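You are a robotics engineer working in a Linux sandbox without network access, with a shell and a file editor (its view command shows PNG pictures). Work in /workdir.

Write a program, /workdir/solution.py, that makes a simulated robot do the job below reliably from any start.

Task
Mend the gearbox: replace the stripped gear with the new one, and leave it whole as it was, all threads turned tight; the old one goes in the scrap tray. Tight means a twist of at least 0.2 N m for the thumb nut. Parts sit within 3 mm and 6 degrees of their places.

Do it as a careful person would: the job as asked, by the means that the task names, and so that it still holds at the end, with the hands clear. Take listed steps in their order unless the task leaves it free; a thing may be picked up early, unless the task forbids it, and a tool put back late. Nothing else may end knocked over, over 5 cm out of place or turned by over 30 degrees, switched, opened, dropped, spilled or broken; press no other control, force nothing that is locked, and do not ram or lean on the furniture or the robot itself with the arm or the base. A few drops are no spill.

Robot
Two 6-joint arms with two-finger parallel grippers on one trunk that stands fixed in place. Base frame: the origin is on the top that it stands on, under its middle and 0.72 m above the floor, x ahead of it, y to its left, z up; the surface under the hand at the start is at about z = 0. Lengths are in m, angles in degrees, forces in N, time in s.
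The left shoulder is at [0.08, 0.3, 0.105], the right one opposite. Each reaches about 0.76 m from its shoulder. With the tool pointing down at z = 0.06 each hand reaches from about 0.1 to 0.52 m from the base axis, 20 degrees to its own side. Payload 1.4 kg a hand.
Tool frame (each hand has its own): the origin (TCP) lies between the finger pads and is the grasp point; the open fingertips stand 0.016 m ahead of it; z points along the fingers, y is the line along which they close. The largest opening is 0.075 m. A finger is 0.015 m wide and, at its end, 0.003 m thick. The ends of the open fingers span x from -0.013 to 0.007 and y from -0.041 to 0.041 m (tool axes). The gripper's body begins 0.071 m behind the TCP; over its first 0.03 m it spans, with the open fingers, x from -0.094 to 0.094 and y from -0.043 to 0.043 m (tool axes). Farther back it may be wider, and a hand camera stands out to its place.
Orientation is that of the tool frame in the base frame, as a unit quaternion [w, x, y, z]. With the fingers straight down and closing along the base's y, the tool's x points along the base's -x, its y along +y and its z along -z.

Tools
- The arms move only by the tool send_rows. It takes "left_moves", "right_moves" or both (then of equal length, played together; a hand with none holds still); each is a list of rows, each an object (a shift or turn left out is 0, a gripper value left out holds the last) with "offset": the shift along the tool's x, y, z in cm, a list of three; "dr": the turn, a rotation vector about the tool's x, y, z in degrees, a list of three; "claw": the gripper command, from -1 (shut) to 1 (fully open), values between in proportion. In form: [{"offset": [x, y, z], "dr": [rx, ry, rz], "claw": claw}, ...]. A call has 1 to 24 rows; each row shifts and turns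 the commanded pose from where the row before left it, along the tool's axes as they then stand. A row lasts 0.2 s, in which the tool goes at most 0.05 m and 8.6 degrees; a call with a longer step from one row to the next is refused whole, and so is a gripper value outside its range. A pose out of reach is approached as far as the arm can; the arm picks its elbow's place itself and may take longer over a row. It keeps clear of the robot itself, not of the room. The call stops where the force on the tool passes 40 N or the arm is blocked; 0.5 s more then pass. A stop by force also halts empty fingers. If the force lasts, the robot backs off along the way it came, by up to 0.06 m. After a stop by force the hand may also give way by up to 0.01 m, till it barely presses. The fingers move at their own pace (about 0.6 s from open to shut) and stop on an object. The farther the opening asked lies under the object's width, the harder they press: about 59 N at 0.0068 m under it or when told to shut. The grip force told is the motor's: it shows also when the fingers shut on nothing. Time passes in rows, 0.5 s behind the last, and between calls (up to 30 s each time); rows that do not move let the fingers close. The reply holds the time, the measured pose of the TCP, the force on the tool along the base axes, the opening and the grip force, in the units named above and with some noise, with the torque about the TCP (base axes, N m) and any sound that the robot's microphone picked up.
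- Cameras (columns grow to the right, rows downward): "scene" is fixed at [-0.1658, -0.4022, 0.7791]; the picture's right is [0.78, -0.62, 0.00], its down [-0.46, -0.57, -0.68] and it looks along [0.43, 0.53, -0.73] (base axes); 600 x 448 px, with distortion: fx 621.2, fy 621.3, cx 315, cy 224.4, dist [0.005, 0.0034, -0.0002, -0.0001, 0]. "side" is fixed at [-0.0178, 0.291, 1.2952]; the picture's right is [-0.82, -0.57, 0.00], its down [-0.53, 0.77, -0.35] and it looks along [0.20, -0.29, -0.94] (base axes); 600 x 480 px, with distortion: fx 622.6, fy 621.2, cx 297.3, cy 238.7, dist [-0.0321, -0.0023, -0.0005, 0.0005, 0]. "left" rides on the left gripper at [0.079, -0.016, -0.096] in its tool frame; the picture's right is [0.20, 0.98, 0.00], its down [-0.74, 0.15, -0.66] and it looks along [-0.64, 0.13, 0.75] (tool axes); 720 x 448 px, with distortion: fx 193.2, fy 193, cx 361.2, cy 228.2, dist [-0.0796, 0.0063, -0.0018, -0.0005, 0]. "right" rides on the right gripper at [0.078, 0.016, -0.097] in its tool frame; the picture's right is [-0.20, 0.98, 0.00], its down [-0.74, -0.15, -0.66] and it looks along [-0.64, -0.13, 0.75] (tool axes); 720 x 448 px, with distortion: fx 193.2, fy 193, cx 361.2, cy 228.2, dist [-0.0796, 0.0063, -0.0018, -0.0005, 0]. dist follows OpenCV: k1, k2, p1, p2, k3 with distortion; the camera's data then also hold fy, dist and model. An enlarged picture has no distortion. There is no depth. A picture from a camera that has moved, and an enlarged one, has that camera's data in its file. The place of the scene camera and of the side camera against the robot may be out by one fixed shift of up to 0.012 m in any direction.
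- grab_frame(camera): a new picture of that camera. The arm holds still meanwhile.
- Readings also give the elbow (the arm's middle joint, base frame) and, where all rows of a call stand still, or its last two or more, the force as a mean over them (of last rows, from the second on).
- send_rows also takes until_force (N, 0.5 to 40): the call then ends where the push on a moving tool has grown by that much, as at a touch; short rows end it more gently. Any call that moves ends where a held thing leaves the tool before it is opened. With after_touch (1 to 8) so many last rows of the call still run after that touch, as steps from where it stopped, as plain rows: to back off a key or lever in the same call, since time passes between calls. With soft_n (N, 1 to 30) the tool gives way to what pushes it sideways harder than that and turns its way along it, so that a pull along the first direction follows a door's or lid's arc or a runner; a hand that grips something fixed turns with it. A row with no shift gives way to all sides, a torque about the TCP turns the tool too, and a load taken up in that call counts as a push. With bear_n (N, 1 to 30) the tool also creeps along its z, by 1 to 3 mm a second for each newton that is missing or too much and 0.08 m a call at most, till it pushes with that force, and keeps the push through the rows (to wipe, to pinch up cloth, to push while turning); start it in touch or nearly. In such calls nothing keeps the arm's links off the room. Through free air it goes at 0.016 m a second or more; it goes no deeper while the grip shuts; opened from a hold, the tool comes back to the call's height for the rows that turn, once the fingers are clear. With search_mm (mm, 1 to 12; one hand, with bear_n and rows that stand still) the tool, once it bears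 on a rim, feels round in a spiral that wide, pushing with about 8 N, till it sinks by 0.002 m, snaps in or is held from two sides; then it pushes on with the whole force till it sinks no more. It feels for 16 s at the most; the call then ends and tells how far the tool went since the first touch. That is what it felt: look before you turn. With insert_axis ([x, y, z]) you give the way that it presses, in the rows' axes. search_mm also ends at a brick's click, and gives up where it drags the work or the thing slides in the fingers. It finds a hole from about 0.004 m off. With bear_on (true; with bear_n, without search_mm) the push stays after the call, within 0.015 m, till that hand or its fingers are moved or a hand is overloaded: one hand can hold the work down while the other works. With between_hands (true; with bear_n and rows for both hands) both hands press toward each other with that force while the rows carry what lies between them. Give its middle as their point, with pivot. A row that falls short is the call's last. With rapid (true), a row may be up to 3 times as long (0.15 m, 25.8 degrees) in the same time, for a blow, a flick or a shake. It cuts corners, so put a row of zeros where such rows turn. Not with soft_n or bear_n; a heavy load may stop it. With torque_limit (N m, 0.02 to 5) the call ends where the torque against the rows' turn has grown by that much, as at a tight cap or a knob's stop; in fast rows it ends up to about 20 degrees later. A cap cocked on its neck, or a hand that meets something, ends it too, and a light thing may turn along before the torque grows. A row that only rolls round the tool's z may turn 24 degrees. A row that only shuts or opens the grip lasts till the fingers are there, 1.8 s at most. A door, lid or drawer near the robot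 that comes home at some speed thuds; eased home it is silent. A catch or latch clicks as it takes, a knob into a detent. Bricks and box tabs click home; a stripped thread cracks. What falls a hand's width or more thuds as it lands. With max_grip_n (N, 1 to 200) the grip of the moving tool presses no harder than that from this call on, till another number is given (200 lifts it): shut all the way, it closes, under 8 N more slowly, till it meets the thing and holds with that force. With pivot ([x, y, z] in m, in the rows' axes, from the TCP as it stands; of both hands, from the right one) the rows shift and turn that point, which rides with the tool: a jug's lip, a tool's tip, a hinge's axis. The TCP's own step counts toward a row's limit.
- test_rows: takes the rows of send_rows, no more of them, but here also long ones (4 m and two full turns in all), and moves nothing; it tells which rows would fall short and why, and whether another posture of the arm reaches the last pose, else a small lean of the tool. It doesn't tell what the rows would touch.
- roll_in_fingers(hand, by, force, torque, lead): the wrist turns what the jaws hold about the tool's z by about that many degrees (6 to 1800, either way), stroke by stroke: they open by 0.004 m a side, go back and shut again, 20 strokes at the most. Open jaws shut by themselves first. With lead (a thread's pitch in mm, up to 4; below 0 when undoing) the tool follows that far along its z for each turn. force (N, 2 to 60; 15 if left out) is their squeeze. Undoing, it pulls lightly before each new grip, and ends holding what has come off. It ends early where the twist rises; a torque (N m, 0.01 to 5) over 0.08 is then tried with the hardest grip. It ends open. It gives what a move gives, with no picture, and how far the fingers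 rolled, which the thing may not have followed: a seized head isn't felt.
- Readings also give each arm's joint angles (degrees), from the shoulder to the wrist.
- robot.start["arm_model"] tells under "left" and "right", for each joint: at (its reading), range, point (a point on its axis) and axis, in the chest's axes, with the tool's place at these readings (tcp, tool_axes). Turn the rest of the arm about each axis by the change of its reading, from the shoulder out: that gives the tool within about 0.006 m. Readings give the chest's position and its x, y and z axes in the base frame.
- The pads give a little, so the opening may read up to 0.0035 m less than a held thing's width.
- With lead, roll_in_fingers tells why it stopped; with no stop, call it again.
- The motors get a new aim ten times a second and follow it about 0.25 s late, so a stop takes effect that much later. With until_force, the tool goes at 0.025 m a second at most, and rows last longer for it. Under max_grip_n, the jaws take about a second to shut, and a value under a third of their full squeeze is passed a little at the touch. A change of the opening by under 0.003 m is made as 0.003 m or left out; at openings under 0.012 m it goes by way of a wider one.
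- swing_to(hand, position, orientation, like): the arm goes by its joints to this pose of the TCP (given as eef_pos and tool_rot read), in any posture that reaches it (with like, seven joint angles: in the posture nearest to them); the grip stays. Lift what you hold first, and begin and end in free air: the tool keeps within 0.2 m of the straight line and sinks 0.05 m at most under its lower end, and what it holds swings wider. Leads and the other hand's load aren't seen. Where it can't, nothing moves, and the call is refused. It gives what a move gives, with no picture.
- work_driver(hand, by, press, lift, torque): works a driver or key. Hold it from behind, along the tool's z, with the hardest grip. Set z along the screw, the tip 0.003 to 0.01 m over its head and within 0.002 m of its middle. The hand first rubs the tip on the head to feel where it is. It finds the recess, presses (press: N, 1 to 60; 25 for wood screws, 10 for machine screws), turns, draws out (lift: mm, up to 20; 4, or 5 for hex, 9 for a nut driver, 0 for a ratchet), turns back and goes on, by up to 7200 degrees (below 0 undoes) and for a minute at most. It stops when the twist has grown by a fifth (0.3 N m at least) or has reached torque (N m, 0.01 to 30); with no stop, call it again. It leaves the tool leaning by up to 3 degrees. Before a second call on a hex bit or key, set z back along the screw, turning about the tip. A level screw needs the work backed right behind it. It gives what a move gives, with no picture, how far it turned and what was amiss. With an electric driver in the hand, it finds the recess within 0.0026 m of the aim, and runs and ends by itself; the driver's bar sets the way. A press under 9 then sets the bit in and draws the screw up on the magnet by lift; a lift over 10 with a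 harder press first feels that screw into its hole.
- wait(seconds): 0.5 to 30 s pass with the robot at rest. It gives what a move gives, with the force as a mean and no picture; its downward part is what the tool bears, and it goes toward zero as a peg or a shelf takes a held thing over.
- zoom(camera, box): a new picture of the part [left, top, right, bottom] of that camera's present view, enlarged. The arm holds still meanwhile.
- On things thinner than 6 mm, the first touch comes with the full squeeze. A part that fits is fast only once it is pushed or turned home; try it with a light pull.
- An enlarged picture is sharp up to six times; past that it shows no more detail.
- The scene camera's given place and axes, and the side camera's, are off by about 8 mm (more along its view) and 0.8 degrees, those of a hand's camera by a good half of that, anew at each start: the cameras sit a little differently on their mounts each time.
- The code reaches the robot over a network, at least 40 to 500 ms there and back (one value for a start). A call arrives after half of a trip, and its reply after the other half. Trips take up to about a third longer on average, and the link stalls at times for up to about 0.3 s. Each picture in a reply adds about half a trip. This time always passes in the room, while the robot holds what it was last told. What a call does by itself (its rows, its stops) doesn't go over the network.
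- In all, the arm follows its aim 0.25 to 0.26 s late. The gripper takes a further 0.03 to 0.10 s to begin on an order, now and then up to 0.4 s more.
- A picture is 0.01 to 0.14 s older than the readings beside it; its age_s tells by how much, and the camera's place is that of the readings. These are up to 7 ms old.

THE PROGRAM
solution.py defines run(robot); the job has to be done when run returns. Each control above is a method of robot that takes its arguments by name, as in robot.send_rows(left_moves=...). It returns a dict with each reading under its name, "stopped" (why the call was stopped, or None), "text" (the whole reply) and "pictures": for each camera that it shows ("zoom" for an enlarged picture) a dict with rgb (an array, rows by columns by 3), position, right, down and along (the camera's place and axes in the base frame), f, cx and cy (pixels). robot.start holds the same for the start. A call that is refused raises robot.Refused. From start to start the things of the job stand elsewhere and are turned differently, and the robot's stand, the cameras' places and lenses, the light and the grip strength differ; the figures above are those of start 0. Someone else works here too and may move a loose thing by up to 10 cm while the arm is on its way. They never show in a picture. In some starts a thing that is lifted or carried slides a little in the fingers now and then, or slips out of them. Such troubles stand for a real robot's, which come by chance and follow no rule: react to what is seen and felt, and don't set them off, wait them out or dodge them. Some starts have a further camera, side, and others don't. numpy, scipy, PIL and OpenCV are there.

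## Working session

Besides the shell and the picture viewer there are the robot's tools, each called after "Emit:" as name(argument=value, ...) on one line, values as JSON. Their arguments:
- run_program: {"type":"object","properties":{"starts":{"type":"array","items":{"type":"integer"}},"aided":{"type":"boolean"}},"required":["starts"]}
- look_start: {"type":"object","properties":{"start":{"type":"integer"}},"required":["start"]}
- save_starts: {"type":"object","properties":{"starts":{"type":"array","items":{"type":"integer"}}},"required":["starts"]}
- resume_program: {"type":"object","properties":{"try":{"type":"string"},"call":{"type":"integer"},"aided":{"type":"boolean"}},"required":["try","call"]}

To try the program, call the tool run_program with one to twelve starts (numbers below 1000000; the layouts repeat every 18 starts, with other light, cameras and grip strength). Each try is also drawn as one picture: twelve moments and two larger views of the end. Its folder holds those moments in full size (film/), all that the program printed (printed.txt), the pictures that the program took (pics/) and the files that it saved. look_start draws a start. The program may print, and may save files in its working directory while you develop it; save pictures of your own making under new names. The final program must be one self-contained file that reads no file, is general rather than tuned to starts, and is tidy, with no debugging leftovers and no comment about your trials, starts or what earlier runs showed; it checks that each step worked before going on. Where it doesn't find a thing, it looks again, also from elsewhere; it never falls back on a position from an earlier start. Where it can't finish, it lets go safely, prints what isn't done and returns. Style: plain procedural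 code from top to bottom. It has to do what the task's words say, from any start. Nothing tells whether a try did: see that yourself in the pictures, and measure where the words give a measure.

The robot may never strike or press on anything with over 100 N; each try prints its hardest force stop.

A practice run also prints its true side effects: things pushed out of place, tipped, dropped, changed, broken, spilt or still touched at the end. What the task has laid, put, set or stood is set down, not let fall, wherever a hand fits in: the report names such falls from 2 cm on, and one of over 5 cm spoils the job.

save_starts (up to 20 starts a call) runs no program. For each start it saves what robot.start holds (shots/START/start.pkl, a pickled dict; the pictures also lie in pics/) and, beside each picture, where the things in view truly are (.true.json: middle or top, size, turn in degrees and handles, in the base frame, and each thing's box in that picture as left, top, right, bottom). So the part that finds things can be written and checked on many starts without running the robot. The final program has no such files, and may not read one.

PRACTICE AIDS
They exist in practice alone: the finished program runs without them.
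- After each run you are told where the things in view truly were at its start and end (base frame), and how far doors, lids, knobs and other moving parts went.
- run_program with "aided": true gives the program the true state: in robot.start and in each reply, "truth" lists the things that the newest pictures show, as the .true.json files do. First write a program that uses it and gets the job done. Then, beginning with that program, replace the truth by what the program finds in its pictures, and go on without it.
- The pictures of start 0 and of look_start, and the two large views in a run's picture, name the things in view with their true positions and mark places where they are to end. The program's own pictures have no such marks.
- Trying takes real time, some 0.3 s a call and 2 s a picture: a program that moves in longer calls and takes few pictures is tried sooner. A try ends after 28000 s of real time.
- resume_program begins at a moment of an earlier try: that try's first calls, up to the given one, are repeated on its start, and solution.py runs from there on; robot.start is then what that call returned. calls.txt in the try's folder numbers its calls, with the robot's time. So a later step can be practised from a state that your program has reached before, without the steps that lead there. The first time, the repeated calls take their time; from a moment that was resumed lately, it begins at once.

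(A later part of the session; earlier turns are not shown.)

```bash
cd /workdir && sed -n 1420,1920p solution.py
```

```text
    return [pointing_down(.24, .38 * side, .2, .35 * side, .05), pointing_down(.22, .15 * side, .2, -.2 * side),
            pointing_down(.24, .27 * side, .2, -side)]


def nearest_arms(world, point):
    return sorted(world['arms'].values(), key=lambda arm: np.linalg.norm(point[:2] - arm['point'][0, :2]))


def look_around(world, point):
    """Takes each arm in turn to ever new places that show the point, and then the whole table."""
    arms = [arm for arm in world['arms'].values() if arm['holds']] or nearest_arms(world, point)
    tour = [(arm, viewing_pose(arm, point, swivel * DEG)) for arm in arms for swivel in (0, 50, -50)]
    for arm, T in tour + [(arm, T) for arm in arms for T in survey_poses(arm)]:
        if not is_barred(arm, T[None])[0]:
            take_turn(world, arm)
            travel(world, arm, T, None if arm['holds'] else .03, .18)
            yield arm


def spot_box(world, arm, view):
    """Tells whether the gearbox is made out in a view that the arm has just taken."""
    camera = view_pose(view)
    fits = [find_shape(view['pic'], box_shape(world), [inv(camera) @ T], view['hiding'], [.05] * 3 + [.1] * 3, .09)
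            for T in [box_pose(world)] + search(world, [view], 'gearbox', .47)[:2]]
    for fit in sorted(fits, key=lambda fit: -fit['score'])[:2]:
        if look_at_box(world, arm, guess=camera @ fit['T']):
            world['gearbox'] = 'found'
            return True
    return False


def find_box(world):
    box_may_have_moved(world, .03)
    for arm in look_around(world, box_pose(world)[:3, 3]):
        if spot_box(world, arm, take_view(world, arm)):
            return
    raise Unfinished('the gearbox is not to be found')


def find_tray(world):
    for arm in look_around(world, box_pose(world)[:3, 3] if world['tray'] is None else world['tray'][:3, 3]):
        seen = search(world, [take_view(world, arm)], 'tray', .6)
        if seen:
            world['tray'] = seen[0]
            return
    raise Unfinished('the scrap tray is not to be found')


def tour_of_table(world):
    views = []
    for arm in world['arms'].values():
        take_turn(world, arm)
        for T in survey_poses(arm):
            travel(world, arm, T, lowest=.18)
            views.append(take_view(world, arm))
    return views


def map_table(world, views):
    """Notes the leaflet, the tray and the free part of the table."""
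    for name, least in (('leaflet', .6), ('tray', .7)):
        world[name] = next(iter(search(world, views, name, least)), world[name])
    if world['tray'] is None:
        find_tray(world)
    table = [on_grid(view['pic'], view_pose(view), open_view(view['pic'], view['hiding']),
                     colours(view['pic'])['table'], 0) for view in views]
    free = cv2.medianBlur((np.max(table, axis=0) > .6).astype(np.uint8), 5)
    world['free'] |= (free > 0) & (np.abs(GRID[..., 1]) < .52) & (GRID[..., 0] > .05)


def survey(world):
    """Locates the cameras, the gearbox, the new gear and what else is on the table."""
    for arm in world['arms'].values():
        start = aim_of(arm)
        go(world, arm, pointing_down(start[0, 3] - .01, start[1, 3], .175, 0, .2), survey_poses(arm)[0])
        locate_camera(world, arm)
    views = tour_of_table(world)
    for T in search(world, views, 'gearbox', .47)[:1]:
        world['state'][24:] = *T[:2, 3], yaw_of(T)
    for arm in nearest_arms(world, box_pose(world)[:3, 3]):
        take_turn(world, arm)
        for swivel in (0, 35 * DEG, -35 * DEG):
            go(world, arm, viewing_pose(arm, box_pose(world)[:3, 3], swivel))
            views.append(take_view(world, arm))
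            if not (swivel and world['gearbox'] == 'found' and look_at_box(world, arm)):
                spot_box(world, arm, views[-1])
    if world['gearbox'] == 'lost':
        find_box(world)
    map_table(world, views)
    for T in search(world, views, 'new gear', .7)[:1]:
        world['parts']['new gear'].update(where='table', T=T)


# ---------------------------------------------------------------- finding a part that has fallen or been moved

def size_of(name):
    return max(KINDS[name]['height'], KINDS[name]['girth'])


def may_show(world, thing, colour):
    """Whether this colour is to be expected on a known thing; the bore of a loose part looks black."""
    if thing not in KINDS:
        return thing == 'leaflet' or thing == 'gearbox' and colour == 'grey'
    shown = KINDS[thing]['colours'] + ['black'] * (world['parts'][thing]['where'] == 'table')
    return colour in shown or 'green' in colour and 'green' in shown[0]


def view_for(world, arm, name):
    """A view with its evidence: how much each pixel speaks for the part being there (1) or against it (-1)."""
    view = take_view(world, arm)
    pic, back, things = view['pic'], inv(view_pose(view)), known_things(world)
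    things.pop(name, None)
    masks, telling, fitting = colours(pic), 0, 0
    for colour in KINDS[name]['colours']:
        alike = [points for thing, points in things.items() if may_show(world, thing, colour)]
        alike = [solid(points / MM) for points in alike + STAND * (colour in ('black', 'grey'))]
        telling = np.maximum(telling, masks[colour] * open_view(pic, [(alike, back)]))
        fitting = np.maximum(fitting, masks[colour])
    view['evidence'] = (telling - (1 - fitting) * (.3 + .7 * masks['wood'])) * open_view(pic, view['hiding'])
    return view


def likely_places(world, view, name, near):
    """Where the view shows something of the part's colour and size; the clearest and nearest first."""
    if name == 'cover':
        return search(world, [view], name, .5)
    pic, size = view['pic'], KINDS[name]['girth'] / CELL
    layer = on_grid(pic, view_pose(view), open_view(pic, []), view['evidence'].clip(0, 1), .01, 0.)
    scores = cv2.GaussianBlur(layer, (0, 0), .25 * size) - 1.5 * cv2.GaussianBlur(layer, (0, 0), .9 * size)
    ranks = scores - .5 * np.linalg.norm(GRID - near[:2], axis=2) - 9 * ((scores < .08) | (np.abs(GRID[..., 1]) > .6))
    places = []
    while len(places) < 3 and ranks.max() > -1:
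        cell = np.unravel_index(ranks.argmax(), ranks.shape)
        places.append(shift(*GRID[cell], .01))
        ranks[np.linalg.norm(GRID - GRID[cell], axis=2) < .03] = -9
    return places


def outline_of(view, name, T):
    """A mask of the pixels that the part would cover at T."""
    mask, seen = np.zeros(view['evidence'].shape, np.uint8), inv(view_pose(view)) @ T
    for corners in (feature['corners'] for feature in KINDS[name]['body'] if 'corners' in feature):
        pixels = project(view['pic'], apply(seen, corners))
        cv2.fillConvexPoly(mask, cv2.convexHull((8 * pixels).astype(np.int32)), 1, cv2.LINE_8, 3)
    return mask


def standing_out(view, name, T):
    """How well the part at T accounts for a patch of its colour, from -1 to 1."""
    inside = outline_of(view, name, T)
    around = cv2.dilate(inside, np.ones((9, 9))) - cv2.dilate(inside, np.ones((3, 3)))
    return ((view['evidence'] * inside).sum() - (view['evidence'].clip(0, 1) * around).sum()) / (inside.sum() + 1)


def slide_to_colours(view, name, T, span):
    """Moves the part at its height, by up to span, to where it covers most evidence; gives that sum and the pose."""
    mask, camera = outline_of(view, name, T), view_pose(view)
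    x, y, width, height = cv2.boundingRect(mask)
    waist = apply(inv(camera), waist_of(name, T))
    pixel = max(.05, waist[2]) / view['pic']['f']
    n = int(span / pixel)
    if not width:
        return 0., T
    window = np.pad(view['evidence'], n)[y:y + height + 2 * n, x:x + width + 2 * n].astype(np.float32)
    sums = cv2.matchTemplate(window, mask[y:y + height, x:x + width].astype(np.float32), cv2.TM_CCORR)
    down, right = np.array(np.unravel_index(sums.argmax(), sums.shape)) - n
    return sums.max(), onto_sight_line(camera, name, T, apply(camera, waist + [right * pixel, down * pixel, 0]))


def onto_sight_line(camera, name, T, point):
    """Moves the part at its height until the camera sees its waist in line with the point."""
    eye, waist = camera[:3, 3], waist_of(name, T)
    return shift(*eye + (point - eye) * (waist[2] - eye[2]) / min(-.001, point[2] - eye[2]) - waist) @ T


def attitudes(name, yaw):
    """The ways in which a part may have come to rest."""
    if name == 'cover':
        return [turn([0, 0, yaw + flip]) @ turn(np.array(lean) * DEG) for flip in (0, np.pi)
                for lean in ((0, 0, 0), (0, 8, 0), (0, -8, 0), (0, 18, 0), (0, -18, 0), (20, 0, 0), (-20, 0, 0))]
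    tilts = {'motor': (0, 62, 93, 120), 'collar': (0, 30, 60, 90), 'spacer': (0, 30, 60, 90)}
    count = 24 if name == 'motor' else 12
    return [turn([0, 0, bearing]) @ turn([0, tilt * DEG, 0])
            for tilt in tilts.get(name, (0, 28, 58, 90, 122, 152, 180))
            for bearing in np.linspace(0, 2 * np.pi, 2 + round(count * np.sin(tilt * DEG)))[1:]]


def levelled(name, T):
    """The nearest pose in which the part stands or lies flat."""
    about = np.cross([0, 0, 1], T[:3, 2])
    R = turn(-about / (np.linalg.norm(about) + 1e-12) * wrap(tilt_of(T), np.pi / 2))
    return shift(*waist_of(name, T)) @ pose(R, [0, 0, 0]) @ shift(*-waist_of(name, T)) @ T


def turned_over(name, T):
    return T @ shift(z=KINDS[name]['height']) @ twist([0, 0, 0, np.pi, 0, 0])


def fit_any_way(world, view, pic, name, place, others):
    """Fits of the part however it lies near place, on the table or on the gearbox; the best first."""
    camera, shape, rough = view_pose(view), part_shape(name, True), []
    by_box = (np.abs(apply(inv(box_pose(world)), place[:3, 3])[:2]) < [.17, .08]).all()
    for support, R in itertools.product((0, .018, .04, .062) if by_box else (0,), attitudes(name, yaw_of(place))):
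        T = pose(R, [0, 0, 0])
        T = onto_sight_line(camera, name, raised(T, support - heights_of(name, T)[0]), place[:3, 3])
        rough.append(slide_to_colours(view, name, slide_to_colours(view, name, T, .01 + .2 * size_of(name))[1], .004))
    rough = [inv(camera) @ T for _, T in sorted(rough, key=lambda guess: -guess[0])[:40]]
    rough = [fit_edges(pic, shape, T, others, T, [.004] * 3 + [.3] * 3, (20, 10, 5)) for T in rough]
    fits = []
    for fit in sorted(rough, key=lambda fit: -fit['score'] - standing_out(view, name, camera @ fit['T']))[:5]:
        for T in [camera @ fit['T']] + [turned_over(name, camera @ fit['T'])] * (name != 'cover'):
            fits += [fit_part(pic, name, inv(camera) @ guess, others, [.004] * 3 + [lean] * 2 + [.2], .003, True)
                     for guess, lean in ((T, .2), (levelled(name, T), .03))]
    for fit in fits:
        fit['pose'] = camera @ fit['T']
        fit['colour'] = standing_out(view, name, fit['pose'])
        lean = abs(wrap(tilt_of(fit['pose']), np.pi / 2)) / DEG
        unpropped = lean < 22 and clearance(fit['pose'], KINDS[name]['body'], obstacles(world)) > .007
        likelihood = 1.1 if lean < 4 else .8 if unpropped else 1
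        fit['merit'] = (fit['score'] - .3) * fit['good'] / max(fit['share'], .01) * likelihood
    return sorted(fits, key=lambda fit: -fit['merit'])


def close_look(world, name, point, side):
    """The arm and the pose for seeing close up what lies at point, if possible from this side."""
    points, best = obstacles(world), (HOPELESS, None, None)
    choices = np.array(list(itertools.product(np.arange(0, 360, 30) * DEG, np.array([0, 15, 30]) * DEG,
                                              np.arange(0, .13, .025))))
    poses = np.array([pointing_down(*point[:2], 0, yaw, pitch) @ shift(-.01, 0, -.03 - height - size_of(name))
                      for yaw, pitch, height in choices])
    for arm in world['arms'].values():
        cost = pose_costs(arm, raised(poses, -size_of(name)), .075, size_of(name), points, -1.)
        cost += 10 * choices[:, 1] + 100 * choices[:, 2] - 3 * np.cos(choices[:, 0] - side)
        cost += 10 * is_screened(world, arm, name, point, poses) + 1e3 * is_barred(arm, poses)
        best = min(best, (cost.min(), arm, poses[cost.argmin()]), key=lambda look: look[0])
    return best[1:]


def is_credible(world, arm, name, fit):
    """Whether edges and colour agree on the part, in plain sight and where there is room for it."""
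    T, things = fit['pose'], obstacles(world, ['leaflet', 'tray'])
    return (fit['share'] > max(.35, .6 - .5 * fit['colour']) and fit['merit'] > 20 and heights_of(name, T)[0] > -.012
            and clearance(T, KINDS[name]['body'], things) > -.005
            and not is_screened(world, arm, name, waist_of(name, T), tool_pose(arm)[None])[0])


def go_close(world, name, point, side):
    """Takes a hand camera over the point; gives that arm, or None if neither gets there."""
    arm, T = close_look(world, name, point, side)
    if arm is not None:
        take_turn(world, arm)
        travel(world, arm, T, .075, size_of(name) + .04)
    return arm


def accept(world, arm, name, fit):
    """Notes the part at its fitted pose. A faint fit has to hold from another side too; tells whether it does."""
    part, T = world['parts'][name], fit['pose']
    before = part['T']
    T = turned_over(name, T) if name in ('collar', 'spacer') and T[2, 2] < 0 else T
    part.update(where='table', T=upright(T) if tilt_of(T) < 5 * DEG else T)
    if fit['share'] + fit['colour'] < 1.1:
        other = go_close(world, name, waist_of(name, T), tool_yaw(arm) + 2.)
        if other is not None and not look_at_part(world, other, name):
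            part.update(where='lost', T=before)
    return part['where'] == 'table'


def examine(world, name, point, side):
    """Looks close up for the part near this point; tells whether it is found."""
    arm = go_close(world, name, point, side)
    if arm is None:
        return False
    view, others = view_for(world, arm, name), bodies_around(world, arm, [name])
    for place in likely_places(world, view, name, point)[:2]:
        if np.linalg.norm(place[:2, 3] - point[:2]) > .07:
            continue
        reach = (max(KINDS[name]['radius'], .6 * size_of(name)) + .018) * np.vstack([np.eye(3), -np.eye(3)])
        pic = zoom_on(world, arm, apply(inv(tool_pose(arm)), place[:3, 3] + reach))
        fits = fit_any_way(world, view, pic, name, place, others)
        for fit in fits:
            if fit['merit'] > .6 * fits[0]['merit'] and is_credible(world, arm, name, fit):
                return accept(world, arm, name, fit)
    return False


def is_on_its_pin(world, arm, name):
    part, kind = world['parts'][name], KINDS[name]
    part['rise'] = 0.
    if not look_at_seat(world, arm, name, np.arange(0, kind['entry'] - kind['seat'][2, 3], .004)):
        return False
    return standing_out(view_for(world, arm, name), name, raised(seat_pose(world, name), part['rise'])) > -.15


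def find_part(world, name):
    """Looks for a part on its pin, if it was last near it, and then all over the table."""
    part = world['parts'][name]
    last, examined = part['T'][:3, 3], []
    over_pin = np.linalg.norm(apply(inv(seat_pose(world, name)), last)[:2]) < .02
    if part['placed'] == 'table' and examine(world, name, waist_of(name, part['T']) * [1, 1, 0] + [0, 0, .01], 0):
        return
    for count, arm in enumerate(look_around(world, last)):
        if over_pin and is_on_its_pin(world, arm, name):
            part['where'] = 'box'
            return
        look_at_box(world, arm)
        places = [T for T in likely_places(world, view_for(world, arm, name), name, last)
                  if np.linalg.norm(T[:2, 3] - last[:2]) < .25 + .08 * count]
        for T in places[:2] + [seat_pose(world, name)] * int(over_pin):
            times = sum(np.linalg.norm(T[:3, 3] - point) < .03 for point in examined)
            examined.append(T[:3, 3])
            if times < 3 and examine(world, name, T[:3, 3], 2.1 * times):
                return
    raise Unfinished('the %s is not to be found' % name)


# ---------------------------------------------------------------- taking a part and setting it down

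PITCH = .001
THREAD = .006


def lose(world, name, trouble):
    world['parts'][name].update(T=part_pose(world, name), where='lost')
    raise Setback(trouble % name)


def sight(world, arm, name):
    part = world['parts'][name]
    if part['where'] == 'box':
        check_box(world, arm)
    elif not is_screened(world, arm, name, waist_of(name, part['T']), tool_pose(arm)[None])[0]:
        if not look_at_part(world, arm, name):
            arm['barred'].append(tool_pose(arm))
            lose(world, name, 'the %s is not where it was')


def over_box(world):
    """The tool height at which the fingers pass over all that is on the gearbox."""
    return skin_of(box_shape(world))[:, 2].max() + .03


def clear_of(name, T, tool):
    """How far the tool has to rise for its fingers to be well over the part at T."""
    return heights_of(name, T)[1] - lowest_of_hand(tool, KINDS[name]['width']) + .016


def reach_for(world, arm, name, grasp, width):
    """Brings the open fingers round the part."""
    planned = part_pose(world, name)

    def target(height):
        T = part_pose(world, name)
        if name != 'cover':
            T = shift(*waist_of(name, T) - waist_of(name, planned)) @ planned
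        return raised(T, height) @ grasp

    above, extra = clear_of(name, planned, target(0)), leeway(world, name, planned)
    take_turn(world, arm)
    lowest = over_box(world) if world['parts'][name]['where'] == 'box' else 0.
    travel(world, arm, target(above), width + extra, lowest, halt=True)
    for height, tolerance in ((above, extra / 6), (0, .0015)):
        if height == 0:
            go(world, arm, target(0), pace=.05)
        for _ in range(4):
            miss = np.linalg.norm(aim_of(arm)[:3, 3] - tool_pose(arm)[:3, 3])
            if height == 0 and miss > .007:
                break
            sight(world, arm, name)
            miss = np.linalg.norm(target(height)[:3, 3] - tool_pose(arm)[:3, 3])
            if miss > tolerance:
                go(world, arm, target(height), pace=.08 if height else .05)
            if miss < 2 * tolerance:
                break
        if miss > 2 * tolerance + .002:
            arm['barred'].append(target(0))
            raise Setback('the %s hand does not get to the %s' % (arm['hand'], name))


def grip(world, arm, name, width):
    """Shuts the fingers on the part where it is this wide."""
    set_jaws(world, arm, 0)
    if abs(arm['opening'] + .001 - width) > .0014 + .001 * is_tipped(part_pose(world, name)):
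        set_jaws(world, arm, width + leeway(world, name, part_pose(world, name)))
        lose(world, name, 'the fingers have not closed on the %s')


def now_held(world, arm, name):
    part = world['parts'][name]
    part.update({'in hand': inv(tool_pose(arm)) @ part_pose(world, name)}, where='hand', placed=None)
    arm['holds'] = name


def check_hand(world, arm):
    if not look_in_hand(world, arm):
        raise Setback('the %s is not seen in the fingers' % arm['holds'])


def swing_round(world, arm, name, start, end, climb=0., force=0., step=7 * DEG, **options):
    """Turns the tool about the nut's axis."""
    sync(world, arm)
    shares = np.linspace(0, 1, 2 + int(abs(end - start) / step))
    goals = [raised(over_nut(world, name, start + (end - start) * share), climb * share) for share in shares]
    q = inverse(arm, goals, margin=DEG / 2)[0]
    return play(world, arm, commands_for(arm, q + giving(arm, q, force)), **options)


def tool_yaw(arm):
    away = tool_pose(arm)[:2, 3] - arm['point'][0, :2]
    bearing = np.arctan2(away[1], away[0])
    return bearing + wrap(yaw_of(tool_pose(arm) @ inv(pointing_down(0, 0, 0))) - bearing)


def reach_for_nut(world, arm, name, yaw):
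    reach_for(world, arm, name, inv(part_pose(world, name)) @ over_nut(world, name, yaw), KINDS[name]['width'])


def regrip_nut(world, arm, name, yaw):
    """Opens, swings round to yaw and takes the nut anew."""
    set_jaws(world, arm, .038)
    swing_round(world, arm, name, tool_yaw(arm), yaw, step=21 * DEG, rapid=True)
    box_may_have_moved(world, .001)
    if not look_at_seat(world, arm, name):
        check_box(world, arm)
    if np.linalg.norm(over_nut(world, name, yaw)[:3, 3] - tool_pose(arm)[:3, 3]) > .0015:
        go(world, arm, over_nut(world, name, yaw), pace=.05)
    grip(world, arm, name, KINDS[name]['width'])


def unscrew(world, arm, name):
    """Turns the nut up its thread, and ends holding it free."""
    part = world['parts'][name]
    low, high = stroke_of(world, arm, name)
    reach_for_nut(world, arm, name, low)
    climb = PITCH * (high - low) / (2 * np.pi)
    for _ in range(int(2 * THREAD / climb)):
        regrip_nut(world, arm, name, low)
        swing_round(world, arm, name, low, high, climb)
        part['rise'] = min(THREAD, part['rise'] + climb)
        if part['rise'] > THREAD - .001:
            before = tool_pose(arm)
            now_held(world, arm, name)
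            glide(world, arm, raised(aim_of(arm), .005), pace=.03)
            if tool_pose(arm)[2, 3] - before[2, 3] > .003:
                return
            part['where'], arm['holds'] = 'box', None
            glide(world, arm, over_nut(world, name, high), pace=.03)
    raise Setback('the %s does not come off' % name)


def over_seat(world, arm, spin, height):
    """The tool pose that holds the part this high over its seat, turned by spin."""
    name = arm['holds']
    return seat_pose(world, name) @ shift(z=height, yaw=spin) @ inv(world['parts'][name]['in hand'])


def off_seat(world, arm):
    """The held part's pose against its seat."""
    name = arm['holds']
    return inv(seat_pose(world, name)) @ tool_pose(arm) @ world['parts'][name]['in hand']


def draw_off(world, arm):
    """Draws the held part up and clear of the gearbox; where it catches, it is let down a little and shifted."""
    name = arm['holds']
    clear = KINDS[name]['entry'] - KINDS[name]['seat'][2, 3] + .006
    spin, aside, pull = yaw_of(off_seat(world, arm)), np.zeros(3), .011
    for _ in range(24):
        height = off_seat(world, arm)[2, 3]
        if height > clear - .002:
            return
        glide(world, arm, shift(*aside) @ over_seat(world, arm, spin, min(height + pull, clear + .004)), pace=.03)
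        reached = off_seat(world, arm)[2, 3]
        if reached > height + (.0055 if arm['force'][2] < -7.5 and height > .003 else .0025):
            pull = .011
        elif reached < .003 and name in SNAPPING:
            pull = min(pull + .004, .03)
        else:
            miss = seat_pose(world, name)[:3, :2] @ off_seat(world, arm)[:2, 3]
            aside = .5 * aside - .001 * miss / np.linalg.norm(miss)
            glide(world, arm, shift(*aside) @ over_seat(world, arm, spin, max(0, reached - .008)), pace=.03)
            box_may_have_moved(world, .001)
            look_at_box(world, arm, widen=name != 'cover')
    raise Setback('the %s does not come off' % name)


def take(world, arm, name, grasp, width=None):
    """Grips the part and lifts it clear."""
    part, width = world['parts'][name], width or KINDS[name]['width']
    from_box = part['where'] == 'box'
    if from_box and name in NUTS:
        unscrew(world, arm, name)
    else:
        reach_for(world, arm, name, grasp, width)
        grip(world, arm, name, width)
        now_held(world, arm, name)
    if from_box:
        draw_off(world, arm)
        box_may_have_moved(world, .001)
    else:
        glide(world, arm, raised(tool_pose(arm), .022), pace=.04)
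```

```bash
cd /workdir && sed -n 1920,2390p solution.py
```

```text
        glide(world, arm, raised(tool_pose(arm), .022), pace=.04)
    look_in_hand(world, arm)
    if from_box and name == 'spool':
        part['spin'] += yaw_of(inv(seat_pose(world, name)) @ tool_pose(arm) @ part['in hand'])


def carry_to(world, arm, goal, height):
    travel(world, arm, raised(goal, height) @ inv(world['parts'][arm['holds']]['in hand']))


def set_down(world, arm, goal):
    """Lowers the held part at goal until it rests, and lets go of it."""
    name = arm['holds']
    part = world['parts'][name]
    carry_to(world, arm, goal, .018)
    look_in_hand(world, arm)
    T = goal @ inv(part['in hand'])
    go(world, arm, raised(T, .008), pace=.05)
    for depth in (.003, .007, .011, .015):
        glide(world, arm, raised(T, -depth), pace=.025)
        if tool_pose(arm)[2, 3] - (T[2, 3] - depth) > .0035:
            break
    if tool_pose(arm)[2, 3] > T[2, 3] + .008:
        part['blocked'] += 1
        world['free'] &= np.linalg.norm(GRID - goal[:2, 3], axis=2) > .04
        if part['blocked'] % 3:
            raise Setback('something is under the %s' % name)
    T = tool_pose(arm)
    rests = T @ part['in hand']
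    part.update(where='table', placed='table', T=rests if is_tipped(goal) else upright(rests))
    arm['holds'] = None
    glide(world, arm, T, pace=.05)
    set_jaws(world, arm, arm['opening'] + .001 + leeway(world, name, rests))
    go(world, arm, raised(T, clear_of(name, rests, T) + .002), pace=.08)


def stand_on(world, arm, spot):
    """Sets the held part down on the spot, and checks that it stands there."""
    name = arm['holds']
    set_down(world, arm, plan_put(world, arm, spot))
    sight(world, arm, name)


def put_in_tray(world, arm):
    carry_to(world, arm, plan_put(world, arm, world['tray']), .05)
    seen = search(world, [take_view(world, arm)], 'tray', .55)
    if seen and np.linalg.norm(seen[0][:2, 3] - world['tray'][:2, 3]) < .025:
        world['tray'] = seen[0]
        return stand_on(world, arm, raised(world['tray'], .004))
    find_tray(world)
    raise Setback('the tray is not where it was')


# ---------------------------------------------------------------- standing a fallen part up
# It is taken with the hand leaning one way and put down with the hand leaning the other, which is a quarter turn.

PAD = np.array([.002, 0, .012])


def plan_pick_up(world, name):
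    """The arm and the grasp, across the fallen part's axis, with the fingers pointing most toward its foot."""
    kind, T = KINDS[name], part_pose(world, name)
    spins = np.arctan2(T[2, 1], T[2, 0]) + np.arange(0, 360, 15) * DEG
    choices = np.array(list(itertools.product(spins, np.arange(-180, 180, 4) * DEG)))
    poses = T @ np.array([pointing_down(*kind['waist'], spin, pitch) @ shift(*-PAD) for spin, pitch in choices])
    opening, floor = min(.075, kind['girth'] + leeway(world, name, T)), heights_of(name, T)[0]
    lifts = np.maximum(0, floor + .0015 - lowest_of_hand(poses, opening))
    poses[:, 2, 3] += lifts
    shut, own = hand_shape(kind['girth'] + .001), apply(T, skin_of(kind['body']))
    usable = (np.abs(poses[:, 2, 1]) < np.sin(8 * DEG)) & (lifts < .004) & (poses[:, 2, 2] < -.5)
    usable[usable] = [clearance(tool, shut, own) > 0 for tool in poses[usable]]
    poses, best = poses[usable], (3 * HOPELESS, None, None)
    effort = .5 * np.maximum(0, np.abs(choices[usable, 1]) / DEG - 45) + lifts[usable] / MM
    for arm in world['arms'].values() if usable.any() else ():
        cost = effort + pose_costs(arm, poses, opening, .03, obstacles(world, [name]), floor)
        cost += 12 * is_screened(world, arm, name, waist_of(name, T), poses)
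        best = min(best, (cost.min(), arm, inv(T) @ poses[cost.argmin()]), key=lambda plan: plan[0])
    return best[1:]


def plan_put_up(world, arm):
    """The pose nearest to upright in which the arm can put the held part on a free place."""
    name = arm['holds']
    held, opening, leans = world['parts'][name]['in hand'], min(.075, arm['opening'] + .019), []
    for pitch in np.arange(-76, 77, 1.5) * DEG:
        T = pointing_down(0, 0, 0, 0, pitch) @ held
        T = shift(*-waist_of(name, T)[:2], -heights_of(name, T)[0]) @ T
        lift, tilt = max(0, .0005 - lowest_of_hand(T @ inv(held), opening)), tilt_of(T) / DEG
        if lift < .003 and (name != 'motor' or tilt < 4 or abs(tilt - 93) < 2):
            leans.append((tilt / 2 + 15 * (tilt > 103) + lift / MM, pitch, raised(T, lift)))
    leans.sort(key=lambda lean: lean[0])
    yaws, points, best = np.arange(0, 360, 10) * DEG, obstacles(world), (3 * HOPELESS, None)
    for spot_cost, spot in free_spots(world, name, [arm['hand']])[:5]:
        for lean_cost, pitch, T in leans[:2] + leans[3:40:5]:
            if spot_cost + lean_cost < best[0]:
                goals = np.array([spot @ shift(yaw=yaw) @ T for yaw in yaws])
                cost = spot_cost + lean_cost + pose_costs(arm, goals @ inv(held), opening, .03, points)
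                if tilt_of(T) > 60 * DEG:
                    again = np.array([pointing_down(*spot[:2, 3], .03, yaw - np.pi * (pitch > 0), .6) for yaw in yaws])
                    cost += np.minimum(20, pose_costs(arm, again, opening, .03, points))
                best = min(best, (cost.min(), goals[cost.argmin()]), key=lambda plan: plan[0])
    if best[1] is None:
        raise Setback('there is no free place for the %s' % name)
    return best[1]


def put_up(world, arm):
    """Puts the held part down as upright as it can be; how it then lies remains to be seen."""
    part = world['parts'][arm['holds']]
    set_down(world, arm, plan_put_up(world, arm))
    part['where'] = 'lost'


def stand_up(world, name):
    arm, grasp = plan_pick_up(world, name) if name != 'cover' else (None, None)
    if arm is None:
        raise NoWay('no hand can get at the fallen %s' % name)
    take(world, arm, name, grasp, KINDS[name]['girth'])
    put_up(world, arm)


# ---------------------------------------------------------------- fitting a part into the gearbox

def line_up(world, arm, spin, height):
    """Holds the part squarely over its seat. The cover hides the gearbox, which is first seen from beside it."""
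    cover = arm['holds'] == 'cover'
    if cover:
        T = over_seat(world, arm, spin, height + .006)
        aside = box_pose(world)[:3, 1] * np.sign(box_pose(world)[:2, 1] @ (arm['point'][0, :2] - T[:2, 3]))
        travel(world, arm, shift(*.04 * aside) @ T)
        check_box(world, arm)
    travel(world, arm, over_seat(world, arm, spin, height + .003))
    check_hand(world, arm)
    for attempt in range(6):
        if cover:
            look_at_box(world, arm, widen=False)
        else:
            check_box(world, arm)
        miss = untwist(shift(yaw=-spin) @ off_seat(world, arm))
        if np.linalg.norm(miss[:2]) < .0008 and np.linalg.norm(miss[3:]) < (.5 if cover else 1.2) * DEG or attempt == 5:
            return
        settle(world, arm, over_seat(world, arm, spin, height))


def bear_down(world, arm, spins, force, tremor=0.):
    """Pushes the held part down where it is, while turning it through these spins."""
    sync(world, arm)
    height = off_seat(world, arm)[2, 3]
    route = pushing(arm, [over_seat(world, arm, spin, height) for spin in spins], force)
    if tremor:
        route = route + quiver(tremor, len(route) - 1)
    play(world, arm, route, lead=not tremor)


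def lower_to(world, arm, spin, end):
    """Lowers the held part step by step; gives the height over its seat at which it stopped."""
    for _ in range(12):
        aim = max(end, off_seat(world, arm)[2, 3] - .01)
        glide(world, arm, over_seat(world, arm, spin, aim), pace=.02)
        height = off_seat(world, arm)[2, 3]
        if aim == end or height - aim > .004:
            break
    return height


def feel_for_mesh(world, arm, spin, swing):
    """Lifts the part off what it rests on, sets it down turned by swing and turns it back under a light push."""
    height = off_seat(world, arm)[2, 3]
    glide(world, arm, over_seat(world, arm, spin, height + .003), over_seat(world, arm, spin + swing, height + .003),
          over_seat(world, arm, spin + swing, height - .004), pace=.025)
    bear_down(world, arm, spin + swing * np.linspace(1, 0, 10), 4., .3 * DEG)


def aim_anew(world, arm, spin):
    """Lifts the part just off what it rests on, and centres it there."""
    height = off_seat(world, arm)[2, 3] + .005
    glide(world, arm, over_seat(world, arm, spin, height), pace=.03)
    for _ in range(3):
        settle(world, arm, over_seat(world, arm, spin, height), DEG, 10)
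        check_box(world, arm)
        if np.linalg.norm(off_seat(world, arm)[:2, 3]) < .001:
            return


def slide_on(world, arm, spin, end=0.):
    """Brings the held part over its pin or into its hole, and down to the height end."""
    name = arm['holds']
    entry = KINDS[name]['entry'] - KINDS[name]['seat'][2, 3]
    near = end + (.004 if name in SNAPPING else .002)
    for _ in range(4):
        line_up(world, arm, spin, entry + .005)
        height = lower_to(world, arm, spin, end - .003)
        turned, shaken = spin, False
        for swing, nudge in np.array([(8, 0), (-16, 1.5), (23, -1.5), (-11, 0), (15, 3), (-8, -3), (12, 0)]) * DEG:
            if height < near or height > entry - .002:
                break
            shaken = name == 'cover' or height < near + .0022 and not shaken
            if shaken:
                bear_down(world, arm, [turned] * 10, 6., .5 * DEG)
            elif name != 'motor' or height > .0078:
                feel_for_mesh(world, arm, spin, swing)
            if name == 'motor' and not shaken and off_seat(world, arm)[2, 3] > near:
                turned = spin + nudge
                aim_anew(world, arm, turned)
            height = lower_to(world, arm, turned, end - .003)
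        if height < near:
            return turned
        draw_off(world, arm)
    raise Setback('the %s does not go on' % name)


def press_home(world, arm, spin):
    """Pushes ever harder till the part snaps in; tells whether that was heard."""
    world['heard'], force = '', 2
    while force < 30 and 'snap' not in world['heard']:
        bear_down(world, arm, [spin] * 6, np.linspace(force, force + 4, 6))
        force += 4
    bear_down(world, arm, [spin] * 4, np.linspace(force, 2, 4))
    return 'snap' in world['heard']


def let_go(world, arm, rise=0.):
    name = arm['holds']
    world['parts'][name].update(where='box', rise=rise, twists=[])
    arm['holds'] = None
    glide(world, arm, tool_pose(arm), pace=.05)
    set_jaws(world, arm, KINDS[name]['width'] + .012)


def check_seat(world, arm, name):
    """Draws the open fingers off the part, and marks it as home if it is seen down on its seat."""
    part, kind = world['parts'][name], KINDS[name]
    set_jaws(world, arm, kind['width'] + .016)
    go(world, arm, raised(aim_of(arm), kind['height'] - kind['tip'] + .014), pace=.06)
    box_may_have_moved(world, .001)
    if not look_at_seat(world, arm, name):
        lose(world, name, 'the %s is not seen on its seat')
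    if part['rise'] < (.003 if name in NUTS else .0018):
        part.update(placed='box', rise=0.)


def screw_down(world, arm, name):
    """Runs the nut down its thread in long strokes, then tightens it in short ones that feel the twist."""
    part = world['parts'][name]
    low, high = stroke_of(world, arm, name)
    idle, twists, yaw, drags = [.07], part['twists'], low, 0
    for _ in range(110 + int(50 / (high - low))):
        if yaw - low < 16 * DEG:
            expected = part['rise']
            regrip_nut(world, arm, name, high)
            part['rise'] = (part['rise'] + expected) / 2
            yaw, box_yaw = high, world['state'][26]
        free = 2 * np.pi * (part['rise'] - .0006) / PITCH
        snug = bool(twists) and max(twists[-2:]) > .1
        step = min(yaw - low, max(free, 3 * DEG if snug else 14 * DEG))
        sink = PITCH * step / (2 * np.pi)
        stopped = False
        if step > 15 * DEG:
            swing_round(world, arm, name, yaw, yaw - DEG, force=3.)
            stopped = swing_round(world, arm, name, yaw - DEG, yaw - step, -sink, 3., torque_limit=.3)
            idle += [] if stopped else [arm['torque'][2]]
        else:
            swing_round(world, arm, name, yaw, yaw - step, -sink, 3.)
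            twists.append(arm['torque'][2] - np.median(idle))
        part['rise'] -= sink
        yaw = low if stopped else yaw - step
        if snug and step < 4 * DEG:
            box_may_have_moved(world, .002)
            seen = look_at_box(world, arm)
            dragged = wrap(box_yaw - world['state'][26]) > 2.5 * DEG
            drags += dragged
            if np.mean(twists[-2:]) > .38 / (1 + drags) or len(twists) > 7 and np.median(twists[-8:]) > .28:
                glide(world, arm, tool_pose(arm))
                return
            if dragged or not seen:
                yaw = low
    raise Setback('the %s is not tight' % name)


def put_in_box(world, arm):
    name = arm['holds']
    if name in NUTS:
        start = over_nut(world, name, stroke_of(world, arm, name)[1])
        slide_on(world, arm, yaw_of(inv(seat_pose(world, name)) @ start @ world['parts'][name]['in hand']), THREAD)
        let_go(world, arm, THREAD - .0005)
        screw_down(world, arm, name)
        return check_seat(world, arm, name)
    spin = yaw_of(inv(seat_pose(world, name)) @ plan_put(world, arm, seat_pose(world, name)))
    if name == 'blue gear':
        spin -= wrap(spin + world['parts'][name]['spin'], 12 * DEG)
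    spin = slide_on(world, arm, spin)
    if name in SNAPPING:
        if not press_home(world, arm, spin):
            check_box(world, arm)
            check_hand(world, arm)
            if off_seat(world, arm)[2, 3] > .001:
                raise Setback('the %s does not snap in' % name)
    else:
        bear_down(world, arm, [spin] * 8, 5., .3 * DEG)
    world['parts'][name]['spin'] += spin - wrap(spin, 90 * DEG) * (name == 'motor')
    let_go(world, arm)
    check_seat(world, arm, name)


def read_shaft(world, arm):
    """Sets the spool's turn to that of the output shaft's flats."""
    part = world['parts']['spool']
    take_turn(world, arm)
    away = seat_pose(world, 'spool')[:2, 3] - arm['point'][0, :2]
    for swivel in (0, .6, -.6):
        T = pointing_down(*seat_pose(world, 'spool')[:2, 3], over_box(world), np.arctan2(away[1], away[0]) + swivel)
        travel(world, arm, T, .06)
        check_box(world, arm)
        flats = shaft_turn(world, arm)
        if flats is not None:
            part['spin'] += wrap(flats - part['spin'], 60 * DEG)
            return


# ---------------------------------------------------------------- the job

STRIP = ('spool', 'motor', 'collar') + NUTS + ('cover', 'spacer', 'blue gear')
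BUILD = ('new gear', 'blue gear', 'spacer', 'cover') + NUTS + ('collar', 'motor', 'spool')
STEPS = [(name, 'table') for name in STRIP] + [('stripped gear', 'tray')] + [(name, 'box') for name in BUILD]


def has_arrived(world, name, place):
    part = world['parts'][name]
    if place == 'tray':
        inside = np.abs(apply(inv(world['tray']), waist_of(name, part['T']))) < [.05, .03, .04]
        return part['where'] == 'table' and inside.all()
    return part['where'] == part['placed'] == place and not is_tipped(part_pose(world, name))


def park(world, name, onward=None):
    cost, arm, grasp, spot = plan_parking(world, name, onward)
    if cost > 2 * HOPELESS:
        raise NoWay('no hand can take the %s to a free place' % name)
    take(world, arm, name, grasp)
    stand_on(world, arm, spot)


def advance(world, name, place):
    """One move of a part toward its place; where no arm can do it alone, it goes by way of the table."""
    start = part_pose(world, name)
    if tilt_of(start) > 35 * DEG:
        return stand_up(world, name)
    if place == 'table' or is_tipped(start):
        return park(world, name)
    goal = seat_pose(world, name) if place == 'box' else raised(world['tray'], .004)
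    cost, arm, grasp = plan_move(world, name, start, goal)
    if cost > HOPELESS or cost > 22 and name not in NUTS and plan_parking(world, name, goal)[0] < cost:
        return park(world, name, goal)
    if name in NUTS and world['parts'][name]['where'] == 'box':
        reach_for_nut(world, arm, name, stroke_of(world, arm, name)[1])
        screw_down(world, arm, name)
        return check_seat(world, arm, name)
    if name == 'spool':
        read_shaft(world, arm)
    take(world, arm, name, grasp)
    if place == 'box':
        put_in_box(world, arm)
    else:
        put_in_tray(world, arm)


def back_off(world):
    """Lifts each hand straight up, an empty one with its fingers open."""
    for arm in world['arms'].values():
        if arm['holds'] and np.linalg.norm(off_seat(world, arm)[:2, 3]) < .008:
            draw_off(world, arm)
        T = tool_pose(arm)
        if T[2, 3] < .16:
            if not arm['holds']:
                set_jaws(world, arm, min(.075, arm['opening'] + .012))
            lost_aim(arm)
            goal = raised(T, min(.05, .16 - T[2, 3]))
            glide(world, arm, shift(.04 * is_barred(arm, goal[None])[0]) @ goal, pace=.05)


def empty_hands(world):
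    """Puts whatever a hand holds on a free place of the table."""
    for arm in world['arms'].values():
        name = arm['holds']
        if name:
            part = world['parts'][name]
            part['T'] = tool_pose(arm) @ part['in hand']
            look_in_hand(world, arm)
            goals = [(cost, plan_put(world, arm, T)) for cost, T in free_spots(world, name, [arm['hand']])]
            goals = [(cost + end_costs(world, arm, name, T, [inv(part['in hand'])])[0], T) for cost, T in goals]
            cost, goal = min(goals, key=lambda goal: goal[0], default=(np.inf, None))
            if cost < 2 * HOPELESS:
                stand_on(world, arm, goal)
            else:
                put_up(world, arm)


def take_stock(world, name):
    """Forgets what has barred the way, and looks at the table and the part afresh."""
    for arm in world['arms'].values():
        arm['barred'] = []
    map_table(world, tour_of_table(world))
    if world['parts'][name]['where'] == 'table':
        world['parts'][name]['where'] = 'lost'


def bring(world, name, place):
    """Works on one part until it is in its place, taking stock after each setback."""
    trouble = None
    for _ in range(14):
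        try:
            if trouble:
                back_off(world)
            if world['gearbox'] == 'lost':
                find_box(world)
            empty_hands(world)
            if isinstance(trouble, NoWay):
                take_stock(world, name)
            if world['parts'][name]['where'] == 'lost':
                find_part(world, name)
            if has_arrived(world, name, place):
                return
            advance(world, name, place)
            trouble = None
        except (Setback, world['robot'].Refused) as setback:
            trouble = setback
    raise Unfinished(trouble or 'the %s does not stay in its place' % name)


def keep_room_for_cover(world):
    bare = dict(world, parts={name: part for name, part in world['parts'].items() if name not in STRIP[:5]})
    world['kept for cover'] = plan_parking(bare, 'cover')[3]


def withdraw(world):
    """Leaves both hands empty, open and clear of the work."""
    for action in (back_off, empty_hands):
        try:
            action(world)
        except (Setback, Unfinished, world['robot'].Refused) as trouble:
            print('While letting go:', trouble)
    for arm in world['arms'].values():
        try:
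            travel(world, arm, rest_pose(arm), None if arm['holds'] else .075, .17)
        except (Setback, world['robot'].Refused) as trouble:
            print('While withdrawing:', trouble)


def run(robot):
    world = new_world(robot)
    steps = list(STEPS)
    try:
        survey(world)
        if world['parts']['new gear']['where'] == 'lost':
            find_part(world, 'new gear')
        keep_room_for_cover(world)
        while steps:
            bring(world, *steps[0])
            if steps.pop(0)[0] == 'cover':
                world['kept for cover'] = None
        print('The gearbox is mended, and the stripped gear lies in the scrap tray.')
    except (Setback, Unfinished, robot.Refused) as trouble:
        print('Stopped: %s. Not done: %s.' % (trouble, ', '.join('%s to the %s' % step for step in steps)))
    withdraw(world)
```

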